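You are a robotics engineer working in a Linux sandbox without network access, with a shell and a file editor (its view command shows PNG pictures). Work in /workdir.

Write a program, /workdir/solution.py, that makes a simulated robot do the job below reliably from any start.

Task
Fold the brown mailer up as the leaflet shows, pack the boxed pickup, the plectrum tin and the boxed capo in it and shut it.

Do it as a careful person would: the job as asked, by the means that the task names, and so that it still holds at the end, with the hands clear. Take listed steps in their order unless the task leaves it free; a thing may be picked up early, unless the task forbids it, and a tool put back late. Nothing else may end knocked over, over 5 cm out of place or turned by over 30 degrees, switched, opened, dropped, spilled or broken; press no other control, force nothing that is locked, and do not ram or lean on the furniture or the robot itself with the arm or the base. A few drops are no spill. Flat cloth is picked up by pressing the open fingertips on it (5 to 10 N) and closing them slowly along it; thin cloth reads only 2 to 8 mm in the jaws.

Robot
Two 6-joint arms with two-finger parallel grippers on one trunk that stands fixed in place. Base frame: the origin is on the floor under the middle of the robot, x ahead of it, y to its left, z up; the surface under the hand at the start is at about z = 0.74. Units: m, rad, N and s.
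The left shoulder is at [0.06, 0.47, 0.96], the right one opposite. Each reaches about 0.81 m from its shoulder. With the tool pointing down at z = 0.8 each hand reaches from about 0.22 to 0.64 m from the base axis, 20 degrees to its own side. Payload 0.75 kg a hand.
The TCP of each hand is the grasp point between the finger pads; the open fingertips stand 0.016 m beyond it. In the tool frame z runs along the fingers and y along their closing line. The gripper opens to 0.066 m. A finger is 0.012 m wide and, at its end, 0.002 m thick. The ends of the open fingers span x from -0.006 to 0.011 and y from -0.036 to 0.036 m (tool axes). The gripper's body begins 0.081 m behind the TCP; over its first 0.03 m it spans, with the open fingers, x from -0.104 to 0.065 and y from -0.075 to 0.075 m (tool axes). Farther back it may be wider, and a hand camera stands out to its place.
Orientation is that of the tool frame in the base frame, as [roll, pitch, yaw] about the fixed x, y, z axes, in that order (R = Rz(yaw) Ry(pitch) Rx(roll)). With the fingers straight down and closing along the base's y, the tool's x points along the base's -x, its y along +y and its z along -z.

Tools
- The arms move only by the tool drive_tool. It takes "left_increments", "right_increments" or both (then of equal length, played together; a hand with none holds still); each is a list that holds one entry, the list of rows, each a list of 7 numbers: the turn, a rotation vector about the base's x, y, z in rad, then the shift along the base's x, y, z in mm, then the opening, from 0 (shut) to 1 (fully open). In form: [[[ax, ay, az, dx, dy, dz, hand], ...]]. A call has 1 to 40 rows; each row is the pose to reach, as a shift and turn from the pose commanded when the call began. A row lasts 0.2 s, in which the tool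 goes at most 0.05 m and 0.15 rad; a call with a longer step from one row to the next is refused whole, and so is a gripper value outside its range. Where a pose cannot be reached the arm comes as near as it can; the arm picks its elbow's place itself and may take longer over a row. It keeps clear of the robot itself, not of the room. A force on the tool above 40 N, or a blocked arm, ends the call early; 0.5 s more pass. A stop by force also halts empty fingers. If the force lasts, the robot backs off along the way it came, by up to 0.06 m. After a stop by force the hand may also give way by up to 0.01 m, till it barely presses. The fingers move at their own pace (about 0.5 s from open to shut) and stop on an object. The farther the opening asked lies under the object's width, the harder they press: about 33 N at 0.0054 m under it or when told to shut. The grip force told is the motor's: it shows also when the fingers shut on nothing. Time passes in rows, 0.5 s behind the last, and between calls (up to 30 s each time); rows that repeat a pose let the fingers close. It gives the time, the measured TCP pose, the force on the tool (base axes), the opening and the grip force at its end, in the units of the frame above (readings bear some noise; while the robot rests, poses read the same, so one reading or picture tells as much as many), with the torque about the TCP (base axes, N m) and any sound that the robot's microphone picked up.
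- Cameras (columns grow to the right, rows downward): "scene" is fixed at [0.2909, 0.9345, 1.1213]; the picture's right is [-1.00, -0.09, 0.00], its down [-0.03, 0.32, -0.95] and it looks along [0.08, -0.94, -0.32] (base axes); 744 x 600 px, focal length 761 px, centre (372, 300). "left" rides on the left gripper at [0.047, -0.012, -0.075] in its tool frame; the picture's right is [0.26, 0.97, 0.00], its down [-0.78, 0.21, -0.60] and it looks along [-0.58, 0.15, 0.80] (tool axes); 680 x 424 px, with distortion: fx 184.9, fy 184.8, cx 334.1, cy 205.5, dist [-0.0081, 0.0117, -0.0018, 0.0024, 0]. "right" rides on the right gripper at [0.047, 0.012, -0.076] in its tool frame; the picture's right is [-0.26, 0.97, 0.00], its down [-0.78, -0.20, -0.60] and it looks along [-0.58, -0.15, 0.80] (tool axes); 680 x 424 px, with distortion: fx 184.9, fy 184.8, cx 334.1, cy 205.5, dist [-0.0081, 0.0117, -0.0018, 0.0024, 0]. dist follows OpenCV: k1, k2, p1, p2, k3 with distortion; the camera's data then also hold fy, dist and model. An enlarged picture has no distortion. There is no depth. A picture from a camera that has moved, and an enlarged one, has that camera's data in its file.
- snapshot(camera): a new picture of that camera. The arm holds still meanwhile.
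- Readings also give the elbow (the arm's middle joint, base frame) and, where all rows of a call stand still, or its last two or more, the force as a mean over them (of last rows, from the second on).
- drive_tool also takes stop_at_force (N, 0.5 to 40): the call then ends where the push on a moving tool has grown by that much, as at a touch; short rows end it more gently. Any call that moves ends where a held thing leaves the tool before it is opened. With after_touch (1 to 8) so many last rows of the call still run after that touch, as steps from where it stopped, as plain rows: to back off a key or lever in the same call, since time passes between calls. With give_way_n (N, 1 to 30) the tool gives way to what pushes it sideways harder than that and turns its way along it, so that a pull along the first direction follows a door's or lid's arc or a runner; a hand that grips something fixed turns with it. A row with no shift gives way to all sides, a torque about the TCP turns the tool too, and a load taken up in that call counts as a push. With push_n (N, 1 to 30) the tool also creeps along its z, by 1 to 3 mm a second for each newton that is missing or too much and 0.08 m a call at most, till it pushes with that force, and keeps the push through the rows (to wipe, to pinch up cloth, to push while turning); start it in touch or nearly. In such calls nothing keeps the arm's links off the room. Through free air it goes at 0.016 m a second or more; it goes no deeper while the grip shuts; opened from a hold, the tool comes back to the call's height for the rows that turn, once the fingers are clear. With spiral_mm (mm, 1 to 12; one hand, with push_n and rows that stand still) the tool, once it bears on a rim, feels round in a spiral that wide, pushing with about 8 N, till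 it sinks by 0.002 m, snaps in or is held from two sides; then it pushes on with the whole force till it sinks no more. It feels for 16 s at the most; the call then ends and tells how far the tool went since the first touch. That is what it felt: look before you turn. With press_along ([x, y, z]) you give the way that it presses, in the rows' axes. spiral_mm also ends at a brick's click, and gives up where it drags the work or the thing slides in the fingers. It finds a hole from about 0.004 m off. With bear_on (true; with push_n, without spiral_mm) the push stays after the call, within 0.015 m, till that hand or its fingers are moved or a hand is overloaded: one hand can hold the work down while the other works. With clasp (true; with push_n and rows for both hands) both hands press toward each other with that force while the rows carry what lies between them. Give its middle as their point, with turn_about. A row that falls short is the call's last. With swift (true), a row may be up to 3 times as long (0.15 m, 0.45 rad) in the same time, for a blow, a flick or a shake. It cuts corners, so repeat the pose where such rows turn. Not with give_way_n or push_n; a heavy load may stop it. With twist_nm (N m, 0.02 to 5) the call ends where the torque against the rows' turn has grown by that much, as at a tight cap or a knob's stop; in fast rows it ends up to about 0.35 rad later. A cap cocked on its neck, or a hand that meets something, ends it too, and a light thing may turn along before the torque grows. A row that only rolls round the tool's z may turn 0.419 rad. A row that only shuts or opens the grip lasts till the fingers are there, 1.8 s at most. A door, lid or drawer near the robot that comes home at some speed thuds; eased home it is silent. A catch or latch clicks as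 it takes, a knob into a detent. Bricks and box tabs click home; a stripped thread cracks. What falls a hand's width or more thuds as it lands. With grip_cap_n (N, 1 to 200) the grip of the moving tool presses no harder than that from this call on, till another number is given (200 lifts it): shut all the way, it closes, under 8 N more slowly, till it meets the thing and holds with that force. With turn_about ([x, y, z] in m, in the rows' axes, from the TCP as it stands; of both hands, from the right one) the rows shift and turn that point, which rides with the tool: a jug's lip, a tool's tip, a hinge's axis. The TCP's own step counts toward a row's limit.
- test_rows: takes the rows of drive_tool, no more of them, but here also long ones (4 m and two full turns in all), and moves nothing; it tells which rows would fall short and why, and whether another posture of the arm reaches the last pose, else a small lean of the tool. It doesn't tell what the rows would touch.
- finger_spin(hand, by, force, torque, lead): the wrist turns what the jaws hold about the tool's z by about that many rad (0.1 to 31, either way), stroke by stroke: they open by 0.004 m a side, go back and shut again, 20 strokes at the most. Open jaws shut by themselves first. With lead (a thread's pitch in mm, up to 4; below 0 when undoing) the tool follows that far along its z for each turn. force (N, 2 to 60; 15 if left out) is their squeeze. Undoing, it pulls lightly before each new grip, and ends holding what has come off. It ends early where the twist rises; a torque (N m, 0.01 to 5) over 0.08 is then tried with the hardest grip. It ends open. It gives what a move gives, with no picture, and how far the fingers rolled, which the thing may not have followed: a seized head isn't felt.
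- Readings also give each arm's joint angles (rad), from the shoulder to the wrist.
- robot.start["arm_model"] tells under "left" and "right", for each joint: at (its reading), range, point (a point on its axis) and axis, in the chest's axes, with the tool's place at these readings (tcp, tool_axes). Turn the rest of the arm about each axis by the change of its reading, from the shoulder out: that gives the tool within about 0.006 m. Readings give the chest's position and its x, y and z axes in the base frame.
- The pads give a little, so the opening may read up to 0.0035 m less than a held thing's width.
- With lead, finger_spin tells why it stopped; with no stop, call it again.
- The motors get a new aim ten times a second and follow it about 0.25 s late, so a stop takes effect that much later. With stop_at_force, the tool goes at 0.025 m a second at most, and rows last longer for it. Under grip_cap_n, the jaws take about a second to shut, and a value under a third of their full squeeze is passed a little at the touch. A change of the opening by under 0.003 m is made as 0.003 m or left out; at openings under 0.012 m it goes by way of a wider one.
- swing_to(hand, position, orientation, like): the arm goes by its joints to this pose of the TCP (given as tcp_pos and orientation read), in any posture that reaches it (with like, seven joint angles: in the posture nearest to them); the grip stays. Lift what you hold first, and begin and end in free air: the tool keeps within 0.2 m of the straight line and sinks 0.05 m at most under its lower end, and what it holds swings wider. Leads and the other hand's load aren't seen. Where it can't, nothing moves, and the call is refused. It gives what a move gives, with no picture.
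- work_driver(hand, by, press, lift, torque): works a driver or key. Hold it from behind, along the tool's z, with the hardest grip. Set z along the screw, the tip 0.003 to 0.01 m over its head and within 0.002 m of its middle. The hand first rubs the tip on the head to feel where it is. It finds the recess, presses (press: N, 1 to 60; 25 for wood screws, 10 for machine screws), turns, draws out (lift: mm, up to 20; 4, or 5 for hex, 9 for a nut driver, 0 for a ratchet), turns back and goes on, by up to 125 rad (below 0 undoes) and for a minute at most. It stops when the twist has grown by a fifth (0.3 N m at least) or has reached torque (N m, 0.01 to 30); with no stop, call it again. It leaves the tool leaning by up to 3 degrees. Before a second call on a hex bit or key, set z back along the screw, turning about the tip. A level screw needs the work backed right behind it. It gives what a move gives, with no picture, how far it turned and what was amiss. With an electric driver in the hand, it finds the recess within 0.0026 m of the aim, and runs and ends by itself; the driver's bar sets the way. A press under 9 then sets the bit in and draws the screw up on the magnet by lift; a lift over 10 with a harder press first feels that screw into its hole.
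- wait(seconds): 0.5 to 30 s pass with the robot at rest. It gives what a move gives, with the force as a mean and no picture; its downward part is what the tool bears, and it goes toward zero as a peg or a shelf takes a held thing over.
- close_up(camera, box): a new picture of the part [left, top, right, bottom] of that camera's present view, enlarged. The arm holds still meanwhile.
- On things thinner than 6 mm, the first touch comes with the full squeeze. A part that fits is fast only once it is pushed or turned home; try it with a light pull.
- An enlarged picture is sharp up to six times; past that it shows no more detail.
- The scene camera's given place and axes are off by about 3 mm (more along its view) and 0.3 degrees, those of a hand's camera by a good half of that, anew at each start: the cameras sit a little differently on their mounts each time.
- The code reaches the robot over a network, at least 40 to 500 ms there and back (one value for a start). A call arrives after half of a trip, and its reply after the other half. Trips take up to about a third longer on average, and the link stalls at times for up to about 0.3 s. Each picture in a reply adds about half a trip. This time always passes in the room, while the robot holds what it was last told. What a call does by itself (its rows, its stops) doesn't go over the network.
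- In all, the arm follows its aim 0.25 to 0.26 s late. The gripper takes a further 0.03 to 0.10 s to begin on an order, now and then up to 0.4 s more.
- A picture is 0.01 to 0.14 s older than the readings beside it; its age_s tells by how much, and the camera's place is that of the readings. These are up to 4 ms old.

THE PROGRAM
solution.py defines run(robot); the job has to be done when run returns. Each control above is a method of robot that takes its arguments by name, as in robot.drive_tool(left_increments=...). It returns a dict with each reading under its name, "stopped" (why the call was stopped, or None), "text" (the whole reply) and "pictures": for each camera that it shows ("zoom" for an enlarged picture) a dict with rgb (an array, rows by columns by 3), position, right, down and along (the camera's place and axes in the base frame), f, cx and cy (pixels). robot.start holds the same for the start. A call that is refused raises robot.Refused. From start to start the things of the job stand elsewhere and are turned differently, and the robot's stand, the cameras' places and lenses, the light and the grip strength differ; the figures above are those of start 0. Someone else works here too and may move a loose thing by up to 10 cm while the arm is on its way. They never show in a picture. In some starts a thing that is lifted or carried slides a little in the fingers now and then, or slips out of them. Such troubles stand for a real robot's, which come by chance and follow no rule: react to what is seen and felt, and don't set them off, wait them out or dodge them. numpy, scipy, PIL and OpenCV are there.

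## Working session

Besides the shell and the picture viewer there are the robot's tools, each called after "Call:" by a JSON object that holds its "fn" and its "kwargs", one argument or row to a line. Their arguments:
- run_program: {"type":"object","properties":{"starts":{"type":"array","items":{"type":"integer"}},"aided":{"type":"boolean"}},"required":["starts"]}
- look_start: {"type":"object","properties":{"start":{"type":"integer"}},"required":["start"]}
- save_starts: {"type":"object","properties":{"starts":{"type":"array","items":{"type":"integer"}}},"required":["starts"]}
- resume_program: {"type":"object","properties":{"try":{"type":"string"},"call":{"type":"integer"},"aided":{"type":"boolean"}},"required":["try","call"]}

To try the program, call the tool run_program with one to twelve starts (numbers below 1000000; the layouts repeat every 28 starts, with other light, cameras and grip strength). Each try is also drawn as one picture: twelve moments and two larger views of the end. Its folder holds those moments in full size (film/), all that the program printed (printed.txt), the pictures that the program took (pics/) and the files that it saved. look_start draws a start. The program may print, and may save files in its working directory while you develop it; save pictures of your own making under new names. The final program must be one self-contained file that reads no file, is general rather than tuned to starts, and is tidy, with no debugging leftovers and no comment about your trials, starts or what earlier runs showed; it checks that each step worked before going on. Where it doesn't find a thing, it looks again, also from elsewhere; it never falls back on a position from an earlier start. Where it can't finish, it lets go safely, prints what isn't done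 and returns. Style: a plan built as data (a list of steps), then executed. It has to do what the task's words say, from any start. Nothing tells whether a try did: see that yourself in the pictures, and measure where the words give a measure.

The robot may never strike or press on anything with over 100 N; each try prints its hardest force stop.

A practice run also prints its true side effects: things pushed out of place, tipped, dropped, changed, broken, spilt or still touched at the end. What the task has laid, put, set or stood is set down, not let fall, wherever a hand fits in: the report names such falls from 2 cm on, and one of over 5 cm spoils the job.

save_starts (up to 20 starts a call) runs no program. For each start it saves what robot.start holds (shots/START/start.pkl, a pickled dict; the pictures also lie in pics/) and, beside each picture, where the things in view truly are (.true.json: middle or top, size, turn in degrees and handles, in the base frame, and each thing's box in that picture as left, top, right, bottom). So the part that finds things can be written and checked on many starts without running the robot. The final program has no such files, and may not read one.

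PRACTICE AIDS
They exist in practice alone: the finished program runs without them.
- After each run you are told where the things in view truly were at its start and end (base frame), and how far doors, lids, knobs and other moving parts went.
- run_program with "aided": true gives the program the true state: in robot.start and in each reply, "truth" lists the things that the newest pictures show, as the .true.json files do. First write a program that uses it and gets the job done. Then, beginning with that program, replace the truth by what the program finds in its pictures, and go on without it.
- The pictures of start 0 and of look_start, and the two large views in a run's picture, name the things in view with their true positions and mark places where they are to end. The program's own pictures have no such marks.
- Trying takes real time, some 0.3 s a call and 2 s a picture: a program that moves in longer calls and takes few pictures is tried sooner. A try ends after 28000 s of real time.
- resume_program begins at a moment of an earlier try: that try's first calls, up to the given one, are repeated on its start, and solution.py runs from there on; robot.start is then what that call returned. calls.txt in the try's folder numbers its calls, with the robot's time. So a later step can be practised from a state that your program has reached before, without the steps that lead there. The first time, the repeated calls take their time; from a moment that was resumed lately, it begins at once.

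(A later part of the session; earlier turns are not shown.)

```bash
cd /workdir; cat src/a_core.py src/b_model.py src/d_room.py
```

```text
"""Fold the brown mailer, pack the pickup, the tin and the capo, and shut it.

Lengths are in millimetres, forces in newtons, and angles in degrees except those of joints.
The mailer's own axes are u (towards the lid), v (to the left) and w (up from the table).
"""
import copy
import itertools
import re
from collections import Counter, namedtuple
from contextlib import suppress

import cv2
import numpy as np
from scipy.spatial.distance import cdist
from scipy.spatial.transform import Rotation

TABLE = 740.0
SIDES = {"left": 1, "right": -1}
OTHER = {"left": "right", "right": "left"}
UP = np.array([0.0, 0.0, 1.0])


class Failed(Exception):
    """A step could not be carried out."""


# ------------------------------------------------------------------ geometry

def vec(*numbers):
    return np.array(numbers, float)


def unit(v):
    return np.asarray(v, float) / np.linalg.norm(v)


def sind(a):
    return np.sin(np.radians(a))


def cosd(a):
    return np.cos(np.radians(a))


def rot_x(a):
    c, s = np.cos(a), np.sin(a)
    return np.array([[1, 0, 0], [0, c, -s], [0, s, c]])


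def rot_y(a):
    c, s = np.cos(a), np.sin(a)
    return np.array([[c, 0, s], [0, 1, 0], [-s, 0, c]])


def rot_z(a):
    c, s = np.cos(a), np.sin(a)
    return np.array([[c, -s, 0], [s, c, 0], [0, 0, 1]])


def about_u(degrees):
    return rot_x(np.radians(degrees))


def about_v(degrees):
    return rot_y(np.radians(degrees))


def about_w(degrees):
    return rot_z(np.radians(degrees))


def bearing(v):
    return np.degrees(np.arctan2(v[1], v[0]))


def rot_exp(v):
    return cv2.Rodrigues(np.asarray(v, float))[0]


def rot_log(matrix):
    return Rotation.from_matrix(matrix).as_rotvec()


def attitude(azimuth, lean, closing):
    """Tool axes of a hand that leans towards an azimuth, its jaws closing along another one."""
    z = -vec(cosd(azimuth) * sind(lean), sind(azimuth) * sind(lean), cosd(lean))
    x = unit(np.cross(vec(cosd(closing), sind(closing), 0), z))
    return np.stack([x, np.cross(z, x), z], axis=1)


# ------------------------------------------------------------------ the arms

JAWS = 66.0
FULL_GRIP = 200
TIP = vec(3.5, 0, 16)
STIFFNESS = vec(50, 265, 227, 78, 37, 10.4) * 1e3
SAG = vec(0, 3.0, 1.6, 14, 8, 0) * 1e-6
FRICTION = vec(2.2, 4.0, 4.5, 2.0, 2.5, 2.0) * 1e-3
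FRICTION_PER_LOAD = vec(0, 1.2, 0.4, 0, 0, 0) * 1e-6
HAND_IN_LINK = np.array([[0, 0, 1.0], [0, 1, 0], [-1, 0, 0]])
REAL_JOINTS = [0, 1, 3, 4, 5, 6]

# A place for the point between the fingertips, with the opening, the force to press with,
# the speed (mm/s) on the way there and the seconds to stay.
Way = namedtuple("Way", "pos rot gap force speed stay", defaults=(0.0, np.zeros(3), 45.0, 0.0))
Pose = namedtuple("Pose", "pos rot gap station")


def shoulder_of(name):
    return vec(60, 470 * SIDES[name], 0)


class Arm:
    """Kinematics of one arm, its calibration, and what it has last been told."""

    def __init__(self, name, start):
        model = start["arm_model"][name]
        points = np.array(model["point"]) * 1000
        self.name = name
        self.sign = vec(-1, 1, 1, -1, 1, -1) if name == "left" else np.ones(6)
        self.shoulder = np.array(start["chest position"]) * 1000 + points[1]
        upper = points[3] - points[1]
        self.upper = np.linalg.norm(upper)
        self.fore = np.linalg.norm(points[5] - points[3])
        self.hand = np.linalg.norm(np.array(model["tcp"]) * 1000 - points[5])
        outward = np.cross(model["axis"][1], UP)
        self.crook = np.arctan2(upper @ outward, upper[2]) - model["at"][1]
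        self.limits = np.array(model["range"])[REAL_JOINTS].T + [[0.06], [-0.06]]
        self.limits[1, 2] = 2.75  # bent further, the elbow brings the hand too near the robot
        self.offset = np.zeros(6)
        self.camera_shift, self.white = np.zeros(3), None
        self.bias = np.zeros(6)
        self.sliding = np.zeros(6)
        self.read(start)
        self.way = Way(*self.tip(), JAWS)
        self.halt()

    def halt(self):
        """Take the place where the arm stands as the one that it is aiming at."""
        self.goal, self.sent = self.joints, self.chain(self.joints)[:2]
        self.way = Way(*self.tip(), self.way.gap)

    def read(self, reply):
        self.joints = np.array(reply[self.name + "_joint angles"])[REAL_JOINTS] * self.sign
        self.gap = reply[self.name + "_finger_gap"] * 1000

    def chain(self, q):
        """TCP, tool axes, joint axes and joint points at the joint angles q."""
        waist = rot_z(q[0])
        elbow = self.shoulder + waist @ rot_y(q[1] + self.crook)[:, 2] * self.upper
        fore = waist @ rot_y(q[1] + q[2] - np.pi / 2)
        wrist = elbow + fore[:, 0] * self.fore
        rolled = fore @ rot_x(q[3])
        bent = rolled @ rot_y(q[4])
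        rot = bent @ rot_x(q[5]) @ HAND_IN_LINK
        axes = np.array([UP, waist[:, 1], waist[:, 1], fore[:, 0], rolled[:, 1], bent[:, 0]])
        points = np.array([self.shoulder, self.shoulder, elbow, wrist, wrist, wrist])
        return wrist + rot[:, 2] * self.hand, rot, axes, points

    def tip(self, q=None):
        """True pose of the point between the fingertips at motor angles q (the present ones)."""
        pos, rot = self.chain((self.joints if q is None else q) + self.offset)[:2]
        return pos + rot @ TIP, rot

    def radius(self, pos):
        return np.linalg.norm((pos - self.shoulder)[:2])

    def solve(self, way, bent=1):
        """Motor angles for a way point with the wrist bent one way or the other, or None."""
        reach = way.pos - way.rot @ (TIP + UP * self.hand) - self.shoulder
        radius = np.hypot(reach[0], reach[1])
        cosine = (reach @ reach - self.upper ** 2 - self.fore ** 2) / (2 * self.upper * self.fore)
        if abs(cosine) > 0.992:
            return None
        bend = np.arccos(cosine)
        waist = np.arctan2(reach[1], reach[0])
        lift = (np.arctan2(radius, reach[2]) - self.crook
                - np.arctan2(self.fore * np.sin(bend), self.upper + self.fore * cosine))
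        elbow = bend + self.crook
        m = (rot_z(waist) @ rot_y(lift + elbow - np.pi / 2)).T @ way.rot @ HAND_IN_LINK.T
        roll, spin = np.arctan2(bent * vec(m[1, 0], m[0, 1]), bent * vec(-m[2, 0], m[0, 2]))
        pitch = bent * np.arccos(np.clip(m[0, 0], -1, 1))
        q = vec(waist, lift, elbow, roll, pitch, spin) - self.offset
        within = np.all(q > self.limits[0]) and np.all(q < self.limits[1])
        return q if within and abs(pitch) > 0.15 else None

    def aim(self, q, force):
        """Angles to command so that the soft joints come to rest at q, pressing with force."""
        pos, rot, axes, points = self.chain(q)
        masses = ((7.85, (points[1] + points[2]) / 2, 2), (7.35, (points[2] + points[3]) / 2, 3),
                  (8.8, points[3] + rot @ vec(-8, 0, 85), 6))
        weight = np.zeros(6)
        for newtons, centre, carriers in masses:
            weight[:carriers] -= (newtons * np.cross(axes, centre - points)[:, 2])[:carriers]
        pressing = np.cross(axes, pos + rot @ TIP - points) @ force
        friction = FRICTION + FRICTION_PER_LOAD * np.abs(weight)
        return q + self.bias - SAG * weight + friction * self.sliding + pressing / STIFFNESS

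    def cartesian(self, ways, start=None, least=1):
        """Stations (angles, way) a fifth of a second apart on straight lines through ways."""
        stations, (q, last) = [], start or (self.goal, self.way)
        for way in ways:
            spin = rot_log(way.rot @ last.rot.T)
            count = int(np.ceil(max(np.linalg.norm(way.pos - last.pos) / (way.speed / 5),
                                    np.linalg.norm(spin) / 0.125,
                                    np.linalg.norm(way.force - last.force) / 2.5,
                                    abs(way.gap - last.gap) / (way.speed / 3), least)))
            for t in np.arange(1, count + 1) / count:
                between = Way(last.pos + t * (way.pos - last.pos), rot_exp(t * spin) @ last.rot,
                              last.gap + t * (way.gap - last.gap),
                              last.force + t * (way.force - last.force))
                before, q = q, self.solve(between, np.sign(q[4]))
                if q is None or np.abs(q - before).max() > 1.5:
                    raise Failed(f"the {self.name} hand cannot reach {between.pos.round()}")
                stations.append((q, between))
            stay = max(way.stay, 0.6 * ((way.gap > 0) != (last.gap > 0)))
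            stations += stations[-1:] * round(stay * 5)
            last = way
        return stations

    def jointwise(self, postures, gap):
        """Stations on straight lines in joint space through postures."""
        stations, last = [], self.goal
        for q in postures:
            poses = [self.tip(last + t * (q - last)) for t in np.linspace(0, 1, 7)]
            count = int(np.ceil(max(max(np.linalg.norm(b[0] - a[0]) / 38,
                                        np.linalg.norm(rot_log(b[1] @ a[1].T)) / 0.13)
                                    for a, b in zip(poses, poses[1:])) * 6 + 1e-6))
            count = max(count, int(np.abs(q - last).max() / 0.2) + 1)
            for t in np.arange(1, count + 1) / count:
                between = last + t * (q - last)
                stations.append((between, Way(*self.tip(between), gap)))
            last = q
        return stations

    def commands(self, stations):
        """Poses to send for stations, each within a row's reach of the last."""
        poses, (pos, rot) = [], self.sent
        for index, (q, way) in enumerate(stations):
            self.sliding = np.clip(self.sliding + (q - self.goal) / 0.003, -1, 1)
            self.goal, self.way = q, way
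            new_pos, new_rot = self.chain(self.aim(q, way.force))[:2]
            spin = rot_log(new_rot @ rot.T)
            count = int(max(np.linalg.norm(new_pos - pos) / 49, np.linalg.norm(spin) / 0.147)) + 1
            poses += [Pose(pos + t * (new_pos - pos), rot_exp(t * spin) @ rot, way.gap, index)
                      for t in np.arange(1, count + 1) / count]
            pos, rot = new_pos, new_rot
        return poses


class Rig:
    """Both arms behind the robot's controls."""

    def __init__(self, robot):
        self.robot = robot
        self.arms = {name: Arm(name, robot.start) for name in SIDES}
        self.reply, self.clicks, self.laden = robot.start, 0, False
        self.cap, self.caps = FULL_GRIP, dict.fromkeys(SIDES, FULL_GRIP)

    def take(self, reply):
        self.reply = reply
        self.clicks += (reply.get("heard") or "").count("click")
        for arm in self.arms.values():
            arm.read(reply)

    def swing(self, name, q):
        """Go to a posture by an absolute command, which tells what the arm is aiming at."""
        arm = self.arms[name]
        arm.sliding, arm.bias = np.sign(q - arm.joints), np.zeros(6)
        arm.sent = arm.chain(arm.aim(q, np.zeros(3)))[:2]
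        self.take(self.robot.swing_to(
            hand=name, position=(arm.sent[0] / 1000).tolist(),
            orientation=Rotation.from_matrix(arm.sent[1]).as_euler("xyz").tolist(),
            like=np.insert(q * arm.sign, 2, 0).tolist()))
        arm.goal, arm.way = q, Way(*arm.tip(q), arm.way.gap)

    def send(self, poses):
        """One call with as many poses for each of its hands; returns the row that it stopped in."""
        arguments = {}
        for name, part in poses.items():
            pos, rot = self.arms[name].sent
            if self.caps[name] != self.cap:
                arguments["grip_cap_n"] = self.caps[name] = self.cap
            arguments[name + "_increments"] = [[
                [*rot_log(pose.rot @ rot.T).tolist(), *(pose.pos - pos).tolist(),
                 float(np.clip(pose.gap / JAWS, 0, 1))] for pose in part]]
            self.arms[name].sent = part[-1][:2]
        self.take(self.robot.drive_tool(**arguments))
        stopped = self.reply["stopped"]
        if stopped:
            for name in poses:
                self.arms[name].halt()
            if self.laden or "left the tool" not in stopped:
                raise Failed(stopped)
            return int(re.search(r"\d+|$", stopped)[0] or 1)
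        return None

    def play(self, stations, rest=1):
        """Send the stations of one or both arms, then stand still for some rows.

        Where card merely slides out of the jaws, the move is taken up again.
        """
        poses = {name: self.arms[name].commands(part) for name, part in stations.items()}
        total = max(map(len, poses.values())) + rest
        poses = {name: part + part[-1:] * (total - len(part)) for name, part in poses.items()}
        for first in range(0, total, 40):
            row = self.send({name: part[first:first + 40] for name, part in poses.items()})
            if row is not None:
                return self.play({name: stations[name][part[min(first + row, total - 1)].station:]
                                  for name, part in poses.items()}, rest)
        for name in poses:
            if np.abs(self.arms[name].goal - self.arms[name].joints).max() > 0.35:
                self.swing(name, self.arms[name].joints)
                raise Failed(f"the {name} arm did not get where it was sent")

    def follow(self, name, *ways, rest=1):
        self.play({name: self.arms[name].cartesian(ways)}, rest)

    def trim(self, name):
        """With the hand in free air: take out what is left of the joints' tracking error."""
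        arm = self.arms[name]
        if np.abs(arm.goal - arm.joints).max() > 0.1:
            raise Failed(f"something is in the way of the {name} arm")
        if np.linalg.norm(arm.tip()[0] - arm.way.pos) > 1.2:
            goal, way = arm.goal, arm.way
            arm.bias = arm.bias + goal - arm.joints
            arm.goal = arm.joints
            self.play({name: [(goal, way)]})


# ------------------------------------------------------------------ the mailer

CARD = 2.6
Panel = namedtuple("Panel", "parent pivot axis outline")


def make_panels():
    """The die-cut blank: each panel's outline and crease, as it lies flat."""
    def mirrored(points):
        return [(u, -v) for u, v in reversed(points)]

    def whole(half):
        return half + mirrored(half)

    panels = {
        "base": (None, (0, 0), (0, 0), whole([(61.5, 98.2), (-61.5, 98.2)])),
        "front": ("base", (-61.5, 0), (0, 1),
                  whole([(-61.5, 94.8), (-132.2, 94.8), (-132.2, 10.5), (-123, 5)])),
        "back": ("base", (61.5, 0), (0, -1), whole([(132.4, 94.8), (61.5, 94.8)])),
        "lid": ("back", (132.4, 0), (0, -1), whole([(252, 86.8), (132.4, 86.8)])),
        "tuck": ("lid", (252, 0), (0, -1),
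                 whole([(315.9, 60), (313, 71), (305, 79), (294, 81.8), (252, 81.8)])),
    }
    ear = [(65, 94.8), (130, 94.8), (128.2, 126), (114.9, 151.2), (67, 151.2), (65, 147)]
    wing = [(135, 86.8), (245, 86.8), (223.2, 147.7), (185.4, 147.7), (170, 138.5), (157, 127.5),
            (143, 111), (137, 98)]
    for side, s in SIDES.items():
        for name, parent, crease, outline in (
                ("front ear", "front", 94.8, [(-u, v) for u, v in reversed(ear)]),
                ("back ear", "back", 94.8, ear),
                ("wing", "lid", 86.8, wing),
                ("outer", "base", 98.2, [(-63, 98.2), (63, 98.2), (63, 169.4), (-63, 169.4)]),
                ("top", side + " outer", 169.4,
                 [(-59, 169.4), (59, 169.4), (59, 176.3), (-59, 176.3)]),
                ("inner", side + " top", 176.3,
                 [(-59, 176.3), (59, 176.3), (55.7, 243.3), (-55.7, 243.3)])):
            panels[f"{side} {name}"] = (parent, (0, s * crease), (s, 0),
                                        outline if s > 0 else mirrored(outline))
    return {name: Panel(parent, vec(*pivot, 0), vec(*axis, 0), np.array(outline, float))
            for name, (parent, pivot, axis, outline) in panels.items()}


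PANELS = make_panels()
NAMES = list(PANELS)
CREASES = NAMES[1:]


class Mailer(dict):
    """The mailer's place on the table (x, y, yaw) and the angle of each crease."""

    def but(self, changes):
        return Mailer({**self, **changes})

    def moved(self, place, share=1.0):
        """The mailer when it has gone a share of the way to another place."""
        return self.but({key: self[key] + share * (goal - self[key])
                         for key, goal in zip(("x", "y", "yaw"), place)})

    @property
    def place(self):
        return self["x"], self["y"], self["yaw"]

    @property
    def rot(self):
        return rot_z(np.radians(self["yaw"]))

    def point(self, *uvw):
        return vec(self["x"], self["y"], TABLE) + self.rot @ vec(*uvw)

    def local(self, pos):
        return (pos - self.point(0, 0, 0)) @ self.rot

    def frames(self):
        """For each panel, the rotation and shift that carry its flat outline to where it is."""
        frames = {"base": (self.rot, self.point(0, 0, CARD / 2))}
        for name in CREASES:
            panel = PANELS[name]
            rot, pos = frames[panel.parent]
            turned = rot @ rot_exp(panel.axis * np.radians(self[name]))
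            frames[name] = (turned, pos + (rot - turned) @ panel.pivot)
        return (np.array([frames[name][0] for name in NAMES]),
                np.array([frames[name][1] for name in NAMES]))

    def axes(self, name):
        return self.frames()[0][NAMES.index(name)]

    def raised(self):
        """The panels that do not lie on the table."""
        return [name for name in CREASES
                if self.on(name, *PANELS[name].outline.mean(axis=0))[2] > TABLE + 9]

    def on(self, name, u, v, height=0.0):
        """Where the point (u, v) of the flat blank is now, taken as part of a panel."""
        rots, shifts = self.frames()
        return rots[NAMES.index(name)] @ vec(u, v, height) + shifts[NAMES.index(name)]


def flat_mailer(x, y, yaw):
    return Mailer(dict.fromkeys(CREASES, 0.0), x=x, y=y, yaw=yaw)
# ------------------------------------------------------------------ keeping clear

PARKED = vec(0, -0.3, 1.3, 0, 1.9, 0)
REARED = {1: vec(0, -0.1, 1.9, 0, 0.8, 0), -1: vec(0, 0.1, 1.7, 0, -0.7, 0)}
Block = namedtuple("Block", "rot centre half")
FURNITURE = [Block(np.eye(3), vec(400, 0, TABLE - 100), vec(900, 1200, 100)),
             Block(np.eye(3), vec(-20, 0, 633), vec(200, 1200, 200)),
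             Block(rot_y(0.35), vec(780, 150, 830), vec(90, 380, 190))]

# Balls (x, y, z, radius; tool axes) that enclose the gripper's body and one finger when shut.
BODY_BALLS = np.array([(0, y, -90, 25) for y in (-60, -20, 20, 60)]
                      + [(48, 0, -84, 24), (-45, 0, -110, 24), (-89, 0, -117, 36),
                         (-8, 0, -130, 36), (-4, 0, -185, 42)], float)
FINGER_BALLS = np.array([(3, 1, 11, 5), (2, 4, 0, 8), (-4, 8, -14, 9), (7, 8, -14, 8),
                         (-10, 12, -32, 11), (8, 12, -32, 11), (-14, 16, -52, 14),
                         (13, 16, -52, 14), (-1, 16, -70, 17)], float)
PANEL_LOW = np.array([(*panel.outline.min(axis=0), -CARD / 2) for panel in PANELS.values()])
PANEL_HIGH = np.array([(*panel.outline.max(axis=0), CARD / 2) for panel in PANELS.values()])


def balls(arm, q, gap):
    """Rows (x, y, z, radius) of balls around the fingers (first), the hand and the arm."""
    pos, rot, _, points = arm.chain(q + arm.offset)
    finger = FINGER_BALLS + vec(0, gap / 2, 0, 0)
    hand = np.concatenate([finger, finger * vec(1, -1, 1, 1), BODY_BALLS])
    t = np.linspace(0, 1, 6)[:, None]
    links = [points[3] + t * (points[2] - points[3]), points[2] + t * (points[1] - points[2])]
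    return np.column_stack([np.concatenate([pos + hand[:, :3] @ rot.T] + links),
                            np.concatenate([hand[:, 3], np.full(12, 42.0)])])


def stack(blocks):
    return Block(*map(np.array, zip(*blocks)))


def from_blocks(spheres, blocks):
    """For each ball, its distance from the nearest of some stacked blocks."""
    local = np.abs((spheres[None, :, :3] - blocks.centre[:, None]) @ blocks.rot)
    return (np.linalg.norm(np.maximum(local - blocks.half[:, None], 0), axis=2).min(axis=0)
            - spheres[:, 3])


def from_balls(spheres, others):
    return (cdist(spheres[:, :3], others[:, :3]) - others[:, 3]).min(axis=1) - spheres[:, 3] - 10


def panel_blocks(mailer):
    rots, shifts = mailer.frames()
    centres = carry((rots, shifts), np.arange(len(NAMES)), (PANEL_LOW + PANEL_HIGH) / 2)
    return list(map(Block, rots, centres, (PANEL_HIGH - PANEL_LOW) / 2))


class Room:
    """What one arm has to keep clear of: blocks, and the other arm where it stands."""

    def __init__(self, arm, other, blocks):
        self.arm, self.blocks = arm, stack(blocks)
        self.other = balls(other, other.goal, other.way.gap)

    def clearance(self, q, gap):
        spheres = balls(self.arm, q, gap)
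        return min(from_blocks(spheres, self.blocks).min(), from_balls(spheres, self.other).min())

    def passable(self, a, b, gap, margin):
        """Whether the straight way from one posture to another keeps a margin all along."""
        length, t = np.abs(b - a) @ vec(650, 650, 520, 240, 240, 110) + 1, 0.0
        ends = [min(self.clearance(q, gap) - 2, margin) for q in (a, b)]
        while t < 1:
            needed = min(margin, ends[0] + t * length / 8, ends[1] + (1 - t) * length / 8)
            spare = self.clearance(a + t * (b - a), gap) - needed
            if spare < 0:
                return False
            t += max(spare, 12) / length
        return True

    def nearby(self, q, target, random):
        """A posture at random near another: with the hand drawn up and in, or towards a target."""
        if random.random() < 0.5:
            pos, rot = self.arm.tip(q)
            away = unit(self.arm.shoulder - pos) + UP * 0.7 - rot[:, 2] * 0.5
            step = random.normal(away, 0.7) * random.uniform(15, 90)
            return self.arm.solve(Way(pos + step, rot), np.sign(q[4]))
        step = random.normal(vec(0, -0.5, 0, 0, 0, 0), 1) * random.uniform(0.05, 0.35)
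        return np.clip(q + (target - q) * random.random() * 0.7 + step, *self.arm.limits)

    def route(self, start, goal, gap, margin=22):
        """Postures that lead from one posture to another."""
        if self.passable(start, goal, gap, margin):
            return [goal]
        random, trees = np.random.default_rng(0), ([[start]], [[goal]])
        for attempt in range(1500):
            grown, facing = trees[attempt % 2], trees[1 - attempt % 2]
            branch = grown[random.integers(len(grown)) if random.random() < 0.5 else 0]
            q = self.nearby(branch[-1], facing[0][0], random)
            if (q is None or q[4] * np.sign(goal[4]) < 0.25 or abs(q[0]) > 1.45
                    or self.clearance(q, gap) < min(margin, self.clearance(branch[-1], gap)) + 5
                    or not self.passable(branch[-1], q, gap, margin)):
                continue
            grown.append(branch + [q])
            for other in sorted(facing, key=lambda path: np.abs(path[-1] - q).sum())[:2]:
                if self.passable(q, other[-1], gap, margin):
                    path = grown[-1] + other[::-1]
                    return self.tightened(path[::-1] if attempt % 2 else path, gap, margin)[1:]
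        raise Failed(f"no free way for the {self.arm.name} arm")

    def tightened(self, path, gap, margin):
        """A path with its needless corners left out and the others drawn in."""
        for _ in range(3):
            for i in range(len(path) - 2, 0, -1):
                before, corner, after = path[i - 1:i + 2]
                if self.passable(before, after, gap, margin):
                    del path[i]
                    continue
                for share in (0.6, 0.3):
                    q = corner + share * ((before + after) / 2 - corner)
                    if (self.clearance(q, gap) > margin + 5 and self.passable(before, q, gap, margin)
                            and self.passable(q, after, gap, margin)):
                        path[i] = q
                        break
        return path
```

```bash
cd /workdir; cat src/c_vision.py src/f_job.py
```

```text
# ------------------------------------------------------------------ seeing the mailer

# Corners of a solid that encloses one finger of the shut gripper (tool axes).
FINGER_CORNERS = np.array([(x, y, z) for z, across, thick in (
    (17, (-2.5, 10), (-1, 3)), (2, (-8, 13.5), (-1, 8)), (-20, (-17, 19), (1, 22)),
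    (-46, (-27, 24), (2, 32)), (-74, (-30, 26), (2, 36))) for x in across for y in thick])
TABLE_GRID = np.stack(np.meshgrid(np.arange(-100, 900, 4.0), np.arange(-700, 760, 4.0), [TABLE],
                                  indexing="ij"), axis=-1)[:, :, 0]
CARD_TINT = 0.065  # half as much redder than blue as card is, beside the table


def chart_blank():
    """A map of the flat blank in millimetres, and samples along all its edges and creases."""
    chart, samples = np.full((480, 520), -1, np.int16), []
    for index, panel in enumerate(PANELS.values()):
        cv2.fillPoly(chart, [np.int32((panel.outline + CHART_ORIGIN)[:, ::-1].round())], index)
        for a, b in zip(panel.outline, np.roll(panel.outline, -1, axis=0)):
            count, along = int(np.linalg.norm(b - a) / 4), unit(b - a)
            samples += [(index, *(a + (b - a) * (k + 0.5) / count), 0, along[1], -along[0], 0)
                        for k in range(count)]
    samples = np.array(samples)
    return chart, samples[:, 0].astype(int), samples[:, 1:4], samples[:, 4:]


CHART_ORIGIN = vec(150, 260)
CHART, EDGE_PANELS, EDGE_POINTS, EDGE_OUT = chart_blank()
EVERY = np.ones(len(NAMES), bool)
FACE_CELLS = np.argwhere(cv2.erode(np.uint8(CHART >= 0), np.ones((9, 9)))[::11, ::11]) * 11
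FACE_PANELS, FACE_POINTS = CHART[tuple(FACE_CELLS.T)], (FACE_CELLS - CHART_ORIGIN) @ np.eye(2, 3)


def panel_at(u, v):
    return NAMES[CHART[tuple(np.int32(CHART_ORIGIN + (u, v)))]]


def dots(a, b):
    return np.sum(a * b, axis=-1)


def units(v):
    return v / (np.linalg.norm(v, axis=-1, keepdims=True) + 1e-9)


def carry(frames, panels, points):
    return np.einsum("nij,nj->ni", frames[0][panels], points) + frames[1][panels]


def cast(frames, eye, rays):
    """For each ray, the first panel that it meets (or -1), and after how many of its lengths."""
    origins = np.einsum("pji,pj->pi", frames[0], eye - frames[1])[:, None]
    rays = rays @ frames[0]
    reach = -origins[..., 2] / np.where(np.abs(rays[..., 2]) < 1e-9, 1e-9, rays[..., 2])
    cells = origins[..., :2] + reach[..., None] * rays[..., :2] + CHART_ORIGIN + 0.5
    cells = np.clip(cells, 0, np.array(CHART.shape) - 1).astype(int)
    hit = (CHART[cells[..., 0], cells[..., 1]] == np.arange(len(NAMES))[:, None]) & (reach > 0)
    reach = np.where(hit, reach, np.inf)
    return np.where(hit.any(axis=0), reach.argmin(axis=0), -1), reach.min(axis=0)


class View:
    """A picture from a hand's camera."""

    def __init__(self, picture, arm, hidden=()):
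        self.arm, self.joints = arm, arm.joints
        pos, rot = arm.chain(arm.joints)[:2]
        axes = np.stack([picture[key] for key in ("right", "down", "along")], axis=1)
        self.mount = ((np.array(picture["position"]) * 1000 - pos) @ rot, rot.T @ axes)
        self.focus = vec(picture["f"], picture["fy"])
        self.centre = vec(picture["cx"], picture["cy"]) - 0.5
        self.lens = picture["dist"]
        self.rgb = cv2.GaussianBlur(picture["rgb"].astype(np.float32), (0, 0), 0.8) + 3
        self.free = np.pad(np.ones(np.subtract(self.rgb.shape[:2], 4), np.float32), 2)
        for side in (1, -1):
            finger = (FINGER_CORNERS + vec(0, arm.gap / 2, 0)) * vec(1, side, 1) - self.mount[0]
            pixels = self.distort((finger - arm.camera_shift) @ self.mount[1])
            cv2.fillConvexPoly(self.free, cv2.convexHull(np.int32(pixels)), 0)
        self.free = cv2.erode(self.free, np.ones((5, 5)))
        if arm.white is None:
            arm.white = self.table_colour()
        self.rgb /= arm.white
        self.light = self.rgb.mean(axis=2)
        self.tint = (self.rgb[..., 0] - self.rgb[..., 2]) / self.light / 3
        self.usable = self.free * (self.light > 0.14)
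        self.hide(hidden)
        self.card = self.card_rays()

    def table_colour(self):
        """The colour of the bare table: of what is bright and not teal, the least brown."""
        pixels = self.project(TABLE_GRID[75:180, 85:280])
        rgb = self.sample(self.rgb, pixels)[self.sample(self.free, pixels) > 0.99]
        light = rgb.sum(axis=1)
        rgb = rgb[(rgb[:, 1] - rgb[:, 0] < 0.05 * light) & (light > 0.6 * np.median(light))]
        tint = (rgb[:, 0] - rgb[:, 2]) / rgb.sum(axis=1)
        return np.median(rgb[tint < np.percentile(tint, 15) + 0.04], axis=0)

    def imagined(self, q, hidden=()):
        """The same camera with the arm in another posture."""
        view = copy.copy(self)
        view.joints, view.usable = q, self.free.copy()
        view.hide(hidden)
        return view

    def hide(self, spheres):
        """Leave out what some balls (rows of x, y, z, radius) cover of the picture."""
        eye, axes = self.pose()
        turns = np.arange(0, 360, 30)[:, None]
        for *centre, radius in spheres:
            sight = centre - eye
            if sight @ axes[:, 2] > radius:
                across = unit(np.cross(sight, axes[:, 0]))
                rim = across * cosd(turns) + np.cross(unit(sight), across) * sind(turns)
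                cv2.fillPoly(self.usable, [np.int32(self.project(centre + rim * (radius + 4)))], 0)

    def pose(self):
        pos, rot = self.arm.chain(self.joints + self.arm.offset)[:2]
        return pos + rot @ (self.mount[0] + self.arm.camera_shift), rot @ self.mount[1]

    def project(self, points):
        eye, axes = self.pose()
        return self.distort((points - eye) @ axes)

    def distort(self, local):
        flat = np.clip(local[..., :2] / np.maximum(local[..., 2:], 1e-3), -3, 3)
        x, y, r2 = flat[..., 0], flat[..., 1], dots(flat, flat)
        k1, k2, p1, p2, k3 = self.lens
        gain = 1 + r2 * (k1 + r2 * (k2 + r2 * k3)) + 2 * (p1 * y + p2 * x)
        return (flat * gain[..., None] + r2[..., None] * vec(p2, p1)) * self.focus + self.centre

    def sample(self, image, pixels):
        """Values of one of this view's images at an array (rows, columns, 2) of pixels."""
        return cv2.remap(image, pixels.astype(np.float32), None, cv2.INTER_LINEAR)

    def edges(self, mailer, among=EVERY):
        """Edges of some panels that this view should show, and which of them are outline."""
        frames, eye = mailer.frames(), self.pose()[0]
        panels, points, outward = (a[among[EDGE_PANELS]] for a in (EDGE_PANELS, EDGE_POINTS, EDGE_OUT))
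        sight = carry(frames, panels, points) - eye
        seen = self.sample(self.usable, self.project(eye + sight)[None])[0] > 0.99
        seen[0] |= not seen.any()
        panels, points, sight = panels[seen], points[seen], sight[seen]
        normal = frames[0][panels, :, 2]
        outward = np.einsum("nij,nj->ni", frames[0][panels], outward[seen])
        along = np.cross(normal, outward)
        across = units(np.cross(along, sight))
        across *= np.sign(dots(across, outward))[:, None]
        facing = -np.sign(dots(sight, normal))
        points[:, 2] = facing * CARD / 2 * (facing * dots(normal, across) > 0)
        distance = np.linalg.norm(sight, axis=1)
        (own, reach), (near, _), (far, far_reach) = (
            cast(frames, eye, sight + across * (distance * pixels / self.focus[0])[:, None])
            for pixels in (-1.5, 2.5, 6))
        shown = (own == panels) | ((own < 0) & (np.abs(dots(units(sight), normal)) < 0.3))
        outline = (near < 0) & (far < 0)
        contrast = (far >= 0) & (near >= 0) & (
            (np.abs(dots(frames[0][far, :, 2], normal)) < 0.85) | ((far_reach - 1) * distance > 25))
        keep = shown & (outline | contrast)
        pixels = self.project(eye + sight[keep])
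        tangent = self.project(eye + (sight + along)[keep]) - pixels
        normals = units(tangent)[:, ::-1] * vec(1, -1)
        normals *= np.sign(dots(self.project(eye + (sight + across)[keep]) - pixels, normals))[:, None]
        worth = np.minimum(np.linalg.norm(tangent, axis=1) * 2, 1) * np.where(outline[keep], 1, 0.5)
        return Edges(panels[keep], points[keep], pixels, normals, outline[keep], worth)

    def tells(self, mailer, steps):
        """How much this view would tell about some of the mailer's values, in units of steps."""
        e = self.edges(mailer)
        slopes = np.array([dots(self.project(carry(
            mailer.but({key: mailer[key] + step}).frames(), e.panels, e.points)) - e.pixels, e.normals)
            for key, step in steps.items()])
        return slopes * e.worth ** 2 @ slopes.T / 8

    def matches(self, mailer, radius, among=EVERY):
        """Such edges; for each, how far off the best one within radius pixels is, and how clear."""
        e = self.edges(mailer, among)
        if not len(e.panels):
            return e, np.zeros(0), np.zeros(0)
        steps = np.arange(-radius - 1.5, radius + 1.6, 0.5)
        lines = e.pixels[:, None] + e.normals[:, None] * steps[:, None]
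        tint, light, usable = (self.sample(image, lines)
                               for image in (self.tint, self.light, self.usable))
        contrast = np.abs(np.log((light[:, :-6] + 0.01) / (light[:, 6:] + 0.01))) / 0.1
        strength = np.where(e.outline[:, None], (tint[:, :-6] - tint[:, 6:]) / 0.05, contrast)
        strength *= (usable[:, :-6] > 0.99) & (usable[:, 6:] > 0.99) & (tint[:, :-6] > CARD_TINT)
        best = (np.sqrt(np.maximum(strength, 0)) * (1 - 0.3 * (steps[3:-3] / radius) ** 2)).argmax(1)
        miss = steps[3:-3][best]
        return e, miss, (strength[np.arange(len(best)), best] > 1) & (np.abs(miss) < radius)

    def brown(self, points):
        """For an array of points: 1 where the picture shows card, -1 where it does not, else 0."""
        pixels = self.project(points)
        return (np.clip((self.sample(self.tint, pixels) - CARD_TINT) / 0.03, -1, 1)
                * self.sample(self.usable, pixels))

    def card_rays(self):
        """Lines of sight that meet card where nothing but the mailer has its colour."""
        pixels = np.stack(np.mgrid[4:self.light.shape[1]:9, 4:self.light.shape[0]:9], -1).reshape(-1, 2)
        tint, usable = (self.sample(image, pixels[None])[0] for image in (self.tint, self.usable))
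        flat = (pixels - self.centre) / self.focus
        for _ in range(3):
            flat -= (self.distort(np.insert(flat, 2, 1, axis=1)) - pixels) / self.focus
        eye, axes = self.pose()
        rays = np.insert(flat, 2, 1, axis=1) @ axes.T
        x, y, _ = (eye + rays * (TABLE - eye[2]) / np.minimum(rays[:, 2:], -1e-3)).T
        return rays[(usable > 0.99) & (tint > 1.6 * CARD_TINT) & (tint < 0.26)
                    & (x > 190) & (x < 630) & (y > -250) & (y < 420)]

    def support(self, mailer, among=EVERY):
        """The weight of what this view says for a state of some panels, and of what it says against."""
        frames, chosen = mailer.frames(), among[FACE_PANELS]
        e, miss, found = self.matches(mailer, 4, among)
        good = found / (1 + (miss / 2.5) ** 4)
        faces = self.brown(carry(frames, FACE_PANELS[chosen], FACE_POINTS[chosen])[None])
        strays = np.sum(cast(frames, self.pose()[0], self.card)[0] < 0)
        return vec(e.worth @ good, e.worth @ (1 - good) - np.minimum(faces, 0).sum() + 0.6 * strays)


Edges = namedtuple("Edges", "panels points pixels normals outline worth")
OFFSET_SPREAD = [0.02, 0.015, 0.02, 0.05, 0.03, 0.03]


def fit(views, mailer, spreads, radii=(14, 10, 7, 5, 3, 3), arms=()):
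    """Move the named values of the mailer, and the arms' calibration, till its edges fit."""
    def apply(x):
        for arm, offset in zip(arms, x[len(spreads):].reshape(-1, 6)):
            arm.offset = offset
        return mailer.but(dict(zip(spreads, x)))

    def misses(x):
        frames = apply(x).frames()
        return np.concatenate([
            dots(view.project(carry(frames, e.panels, e.points)) - e.pixels, e.normals) - off
            for view, (e, off, _) in zip(views, matches)])

    expected = np.concatenate([[mailer[key] for key in spreads], np.zeros(6 * len(arms))])
    scale = np.concatenate([list(spreads.values())] + [OFFSET_SPREAD] * len(arms))
    x = np.concatenate([expected[:len(spreads)]] + [arm.offset for arm in arms])
    for radius in radii:
        matches = [view.matches(apply(x), radius) for view in views]
        trust = np.concatenate([e.worth * found for e, _, found in matches])
        miss = misses(x)
        slopes = np.stack([(misses(x + step) - miss) * 1e3 for step in np.diag(scale) / 1e3], axis=1)
        width, step = max(radius / 5, 0.7), np.zeros(len(x))
        for _ in range(8):
            weights = trust / (width ** 2 + (miss + slopes @ step) ** 2) / 8
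            step = -np.linalg.solve(slopes.T * weights @ slopes + np.eye(len(x)),
                                    slopes.T @ (weights * miss) + (x - expected) / scale)
        x = x + step * scale
    return apply(x)


def agreement(views, mailer):
    """The share of what some views show that speaks for a state of the mailer."""
    good, bad = sum(view.support(mailer) for view in views)
    return good / (good + bad + 10)


def merit(views, mailer, among=EVERY):
    good, bad = sum(view.support(mailer, among) for view in views)
    return good - 0.6 * bad


def scan(views, mailer, crease):
    """The mailer with the angle of a crease that suits some views best, and how clearly it does."""
    def bent(angle):
        top = {crease.replace("inner", "top"): 0.6 * angle}
        return mailer.but({**top, crease: angle})

    among = np.array([hangs_on(name, crease) for name in NAMES])
    angles = np.append(np.arange(*RANGES[crease.split(maxsplit=1)[-1]]), mailer[crease])
    merits = np.array([merit(views, bent(angle), among) for angle in angles])
    merits -= np.minimum(np.abs(angles - mailer[crease]) / 6, 4)
    best = angles[merits.argmax()]
    return bent(best), merits.max() - merits[np.abs(angles - best) > 14].max()


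def hangs_on(name, crease):
    return name == crease or (name != "base" and hangs_on(PANELS[name].parent, crease))


RANGES = {"front": (0, 106, 4), "back": (0, 160, 3), "lid": (-12, 96, 3), "tuck": (0, 126, 5),
          "wing": (-15, 136, 5), "front ear": (-20, 126, 5), "back ear": (-60, 126, 5),
          "outer": (0, 96, 4), "inner": (0, 120, 4)}


def search_place(views, mailer, reach):
    """The place within some reach of the supposed one that suits some views best."""
    shifts = np.stack(np.meshgrid(*[np.linspace(-reach, reach, 25)] * 2, [0]), -1).reshape(-1, 1, 3)
    found = []
    for yaw in mailer["yaw"] + np.linspace(-0.3, 0.3, 9) * reach:
        points = carry(mailer.but({"yaw": yaw}).frames(), FACE_PANELS[::3], FACE_POINTS[::3])
        scores = sum(np.minimum(view.brown(points + shifts), 0.4).sum(axis=1) for view in views)
        found += [(scores[i], *(mailer.point(0, 0, 0) + shifts[i, 0])[:2], yaw)
                  for i in np.argsort(scores)[-12:]]
    starts = [mailer.place]
    for _, *place in sorted(found, reverse=True):
        if len(starts) < 6 and cdist([place], starts).min() > reach / 6:
            starts.append(place)
    return max((fit(views, mailer.moved(place), PLACE, (20, 14, 9, 6, 4)) for place in starts),
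               key=lambda option: merit(views, option))


def refine(views, mailer, creases, loose):
    """From a guess at the mailer: its place, then some creases one by one, then all at once.

    Also tells which of these creases the views leave in doubt.
    """
    mailer, margins = fit(views, mailer, PLACE, (16, 10, 6, 4)), {}
    spreads = {**PLACE, **{name: 1.5 for name in mailer.raised() if name in loose},
               **dict.fromkeys(creases, 5.0)}
    for _ in range(2):
        before = mailer
        for crease in sorted(creases, key=CREASES.index):
            mailer, margins[crease] = scan(views, mailer, crease)
        mailer = fit(views, mailer, spreads, (7, 5, 3, 3))
        if max(abs(mailer[key] - before[key]) for key in spreads) < 6:
            break
    return mailer, [crease for crease in creases if margins[crease] < 7]


def interpret(views, guesses, creases, loose):
    """The state of the mailer that suits some views best, starting from guesses at it."""
    def options():
        for guess in guesses:
            yield refine(views, guess, creases, loose)
        for guess in guesses[:2]:
            yield refine(views, search_place(views, guess, 110), creases, loose)

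    found = []
    for option in options():
        found.append(option)
        if agreement(views, option[0]) > 0.72:
            break
    return max(found, key=lambda option: merit(views, option[0]))


PLACE = {"x": 30.0, "y": 30.0, "yaw": 10.0}


def find_blank(views):
    """The place of the flat blank on the table, roughly, and the share of it that was seen."""
    on_table = (TABLE_GRID[..., 0] > 185) & (TABLE_GRID[..., 0] < 700) & (TABLE_GRID[..., 1] > -350)
    evidence = np.float32(np.clip(sum(view.brown(TABLE_GRID) for view in views), -1, 1) * on_table)
    best = (0.0, None)
    cells = np.stack(np.mgrid[-85:86, -85:86], axis=-1) * 4.0
    for yaw in range(-180, 180, 4):
        local = cells @ rot_z(np.radians(yaw))[:2, :2] + CHART_ORIGIN
        shape = cv2.remap(np.float32(CHART >= 0), np.float32(local[..., ::-1]), None,
                          cv2.INTER_NEAREST)
        pattern = 2 * shape - cv2.dilate(shape, np.ones((15, 15), np.uint8))
        scores = cv2.filter2D(evidence, -1, pattern, borderType=cv2.BORDER_CONSTANT) / shape.sum()
        cell = np.unravel_index(scores.argmax(), scores.shape)
        if scores[cell] > best[0]:
            best = (scores[cell], flat_mailer(*TABLE_GRID[cell][:2], float(yaw)))
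    return best


def camera_shift(views):
    """How far a camera sits from its nominal place on the hand, told by the fingertips in view."""
    view = views[-1]
    light = np.percentile([other.light for other in views], 75, axis=0).astype(np.float32)
    pos, rot = view.arm.chain(view.joints + view.arm.offset)[:2]
    corners = np.array([(12.2, 37.5, 2), (8.8, 33, 16), (-1.2, 33, 16), (-4, 33, 2)])
    points, ahead, inside = [], [], []
    for mirror in (vec(1, 1, 1), vec(1, -1, 1)):
        for a, b in zip(corners * mirror, corners[1:] * mirror):
            for t in np.linspace(0.2, 0.8, 8):
                points.append(a + t * (b - a))
                ahead.append(points[-1] + unit(b - a))
                inside.append(vec(4, 35, 2) * mirror)

    def project(local, shift):
        return view.project(pos + (local + shift) @ rot.T)

    shift = np.zeros(3)
    for radius in (12, 8, 4, 3, 3):
        pixels = project(np.array(points), shift)
        normals = units(project(np.array(ahead), shift) - pixels)[:, ::-1] * vec(1, -1)
        normals *= np.sign(dots(pixels - project(np.array(inside), shift), normals))[:, None]
        steps = np.linspace(-radius, radius, 61)
        profile = view.sample(light, pixels[:, None] + normals[:, None] * steps[:, None])
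        dark, bright = profile.min(axis=1, keepdims=True), profile.max(axis=1, keepdims=True)
        level = np.clip((profile - dark) / (bright - dark + 0.01) * 2 - 0.5, 0, 1)
        miss = radius * (1 - 2 * level.mean(axis=1))
        weights = (bright[:, 0] > 1.6 * dark[:, 0]) * 1.0
        slopes = np.stack([dots(project(np.array(points), shift + step) - pixels, normals)
                           for step in np.eye(3)], axis=1)
        shift = shift + np.linalg.solve(slopes.T * weights @ slopes + np.eye(3) * 0.3,
                                        slopes.T @ (weights * miss))
    return view.arm.camera_shift - shift
# ------------------------------------------------------------------ moving and looking

class Job:
    """The robot, and what it knows of the things on the table."""

    def __init__(self, robot):
        self.robot, self.rig = robot, Rig(robot)
        self.arms = self.rig.arms
        self.cameras = {name: View(robot.start["pictures"][name], arm)
                        for name, arm in self.arms.items()}
        self.random = np.random.default_rng(1)
        self.mailer, self.doubtful = None, ()
        self.things = {}
        self.holding = dict.fromkeys(SIDES)
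        self.calibrated, self.board_home = False, None
        self.locked, self.packed = set(), set()

    def standing(self, name):
        arm = self.arms[name]
        return balls(arm, arm.goal, arm.way.gap)

    def parked(self, name):
        return balls(self.arms[name], PARKED, JAWS)

    def room(self, name):
        blocks = FURNITURE + list(self.things.values())
        for error in (0, -16, 16)[:3 if self.doubtful else 1] if self.mailer else ():
            blocks += panel_blocks(self.mailer.but(
                {crease: self.mailer[crease] + error for crease in self.doubtful}))
        return Room(self.arms[name], self.arms[OTHER[name]], blocks)

    def travel(self, name, q, gap=JAWS, rest=2):
        arm = self.arms[name]
        if arm.goal[4] * q[4] < 0:
            self.travel(name, REARED[np.sign(arm.goal[4])], arm.way.gap, rest=0)
            self.rig.swing(name, REARED[np.sign(q[4])])
        route = self.room(name).route(arm.goal, q, max(gap, arm.way.gap))
        arm.bias = np.zeros(6)
        self.rig.play({name: arm.jointwise(route, gap)}, rest)
        if np.abs(arm.goal - arm.joints).max() > 0.1:
            self.rig.swing(name, q)

    def park(self, name):
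        if np.abs(self.arms[name].goal - PARKED).max() > 0.01:
            self.travel(name, PARKED, rest=0)

    def snap(self, name):
        other = self.arms[OTHER[name]]
        return View(self.robot.snapshot(camera=name)["pictures"][name], self.arms[name],
                    balls(other, other.joints, other.gap))

    def view_from(self, name, q):
        self.travel(name, q, rest=3)
        return self.snap(name)

    def viewpoints(self, name, target, distances, scatter, count):
        """Free postures in which a hand's camera faces a target."""
        arm, room, found = self.arms[name], self.room(name), []
        for _ in range(count * 25):
            azimuth, closing = self.random.uniform(0, 360, 2)
            rot = attitude(azimuth, self.random.uniform(0, 50), closing)
            eye = (target + self.random.normal(0, scatter, 3) * vec(1, 1, 0)
                   - rot[:, 2] * self.random.uniform(*distances))
            q = arm.solve(Way(eye + rot @ (TIP - self.cameras[name].mount[0]), rot))
            if (q is not None and q[4] > 0.4 and abs(q[3]) < 1.7 and abs(q[5]) < 2.2
                    and 0.5 < q[2] < 2.45 and room.clearance(q, JAWS) > 40):
                found.append(q)
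                if len(found) == count:
                    break
        return found

    def overview(self, name, x, y):
        side = SIDES[name]
        return self.view_from(name, self.arms[name].solve(
            Way(vec(x, y, 990), attitude(90 * side, 20, 90))))

    def glances(self, creases, count):
        """Postures of the free hands that together tell most about the mailer and some creases."""
        m, options = self.mailer, []
        target = np.mean([m.point(0, 0, 30)] + [m.on(name, *PANELS[name].outline.mean(axis=0))
                                                for name in creases], axis=0)
        wanted = {"x": 1.0, "y": 1.0, "yaw": 0.5, **dict.fromkeys(creases, 1.0)}
        for name in SIDES:
            hidden = self.standing(OTHER[name]) if self.holding[OTHER[name]] else ()
            for q in [] if self.holding[name] else self.viewpoints(name, target, (190, 320), 30, 24):
                options.append((name, q, self.cameras[name].imagined(q, hidden).tells(m, wanted)))
        chosen, known = [], np.eye(len(wanted)) / 200
        while options and len(chosen) < count:
            name, q, told = options.pop(int(np.argmin(
                [np.trace(np.linalg.inv(known + told)) for _, _, told in options])))
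            options = [option for option in options
                       if option[0] != name or np.abs(option[1] - q).max() > 0.5]
            chosen.append((name, q))
            known = known + told
        return chosen

    def look_round(self, glances):
        """Views from some postures, by one hand after the other; both end parked."""
        views = []
        for name in sorted(SIDES, key=lambda name: -np.abs(self.arms[name].goal - PARKED).max()):
            if not self.holding[name]:
                views += [self.view_from(name, q) for hand, q in glances if hand == name]
                self.park(name)
        return views

    def inspect(self, *creases):
        """Look at the mailer, to learn its place and the angles of some creases."""
        self.doubtful = creases
        self.mailer = self.interpret(self.look_round(self.glances(creases, 2)), creases)
        self.doubtful = ()

    def confirm(self, name):
        pass


def survey(job):
    """Find the flat blank, and learn from views of it where both hands truly are."""
    for name in SIDES:
        job.rig.swing(name, PARKED)
    views = [job.overview("left", 300, 200)]
    score, job.mailer = find_blank(views)
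    if score < 0.45:
        raise Failed("the mailer is not in view")
    arms = list(job.arms.values())
    job.mailer = fit(views, job.mailer, PLACE, (24, 18, 14, 10, 7, 5), arms)
    for name, side in SIDES.items():
        options = [q for q in job.viewpoints(name, job.mailer.point(40, 40 * side - 20, 0),
                                             (180, 280), 50, 90)
                   if job.cameras[name].imagined(q).edges(job.mailer).outline.sum() > 170]
        taken = [max(options, key=lambda q: job.arms[name].tip(q)[0][2])]
        while len(taken) < 8:
            taken.append(max(options, key=lambda q: min(
                np.linalg.norm((q - other) * vec(2, 2, 2, 1.3, 1.3, 0.6)) for other in taken)))
        while taken:
            q = taken.pop(0)
            views.append(job.view_from(name, q))
            job.arms[name].camera_shift = camera_shift([v for v in views if v.arm.name == name])
            job.mailer = fit(views, job.mailer, PLACE, (24, 16, 10, 6, 4, 3), arms)
            taken.sort(key=lambda other: np.abs(other - q).max())
        job.park(name)
    for arm in arms:
        arm.way = Way(*arm.tip(arm.goal), JAWS)
    if agreement(views, job.mailer) < 0.65:
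        raise Failed("the views of the blank do not agree")
    job.calibrated = True
```

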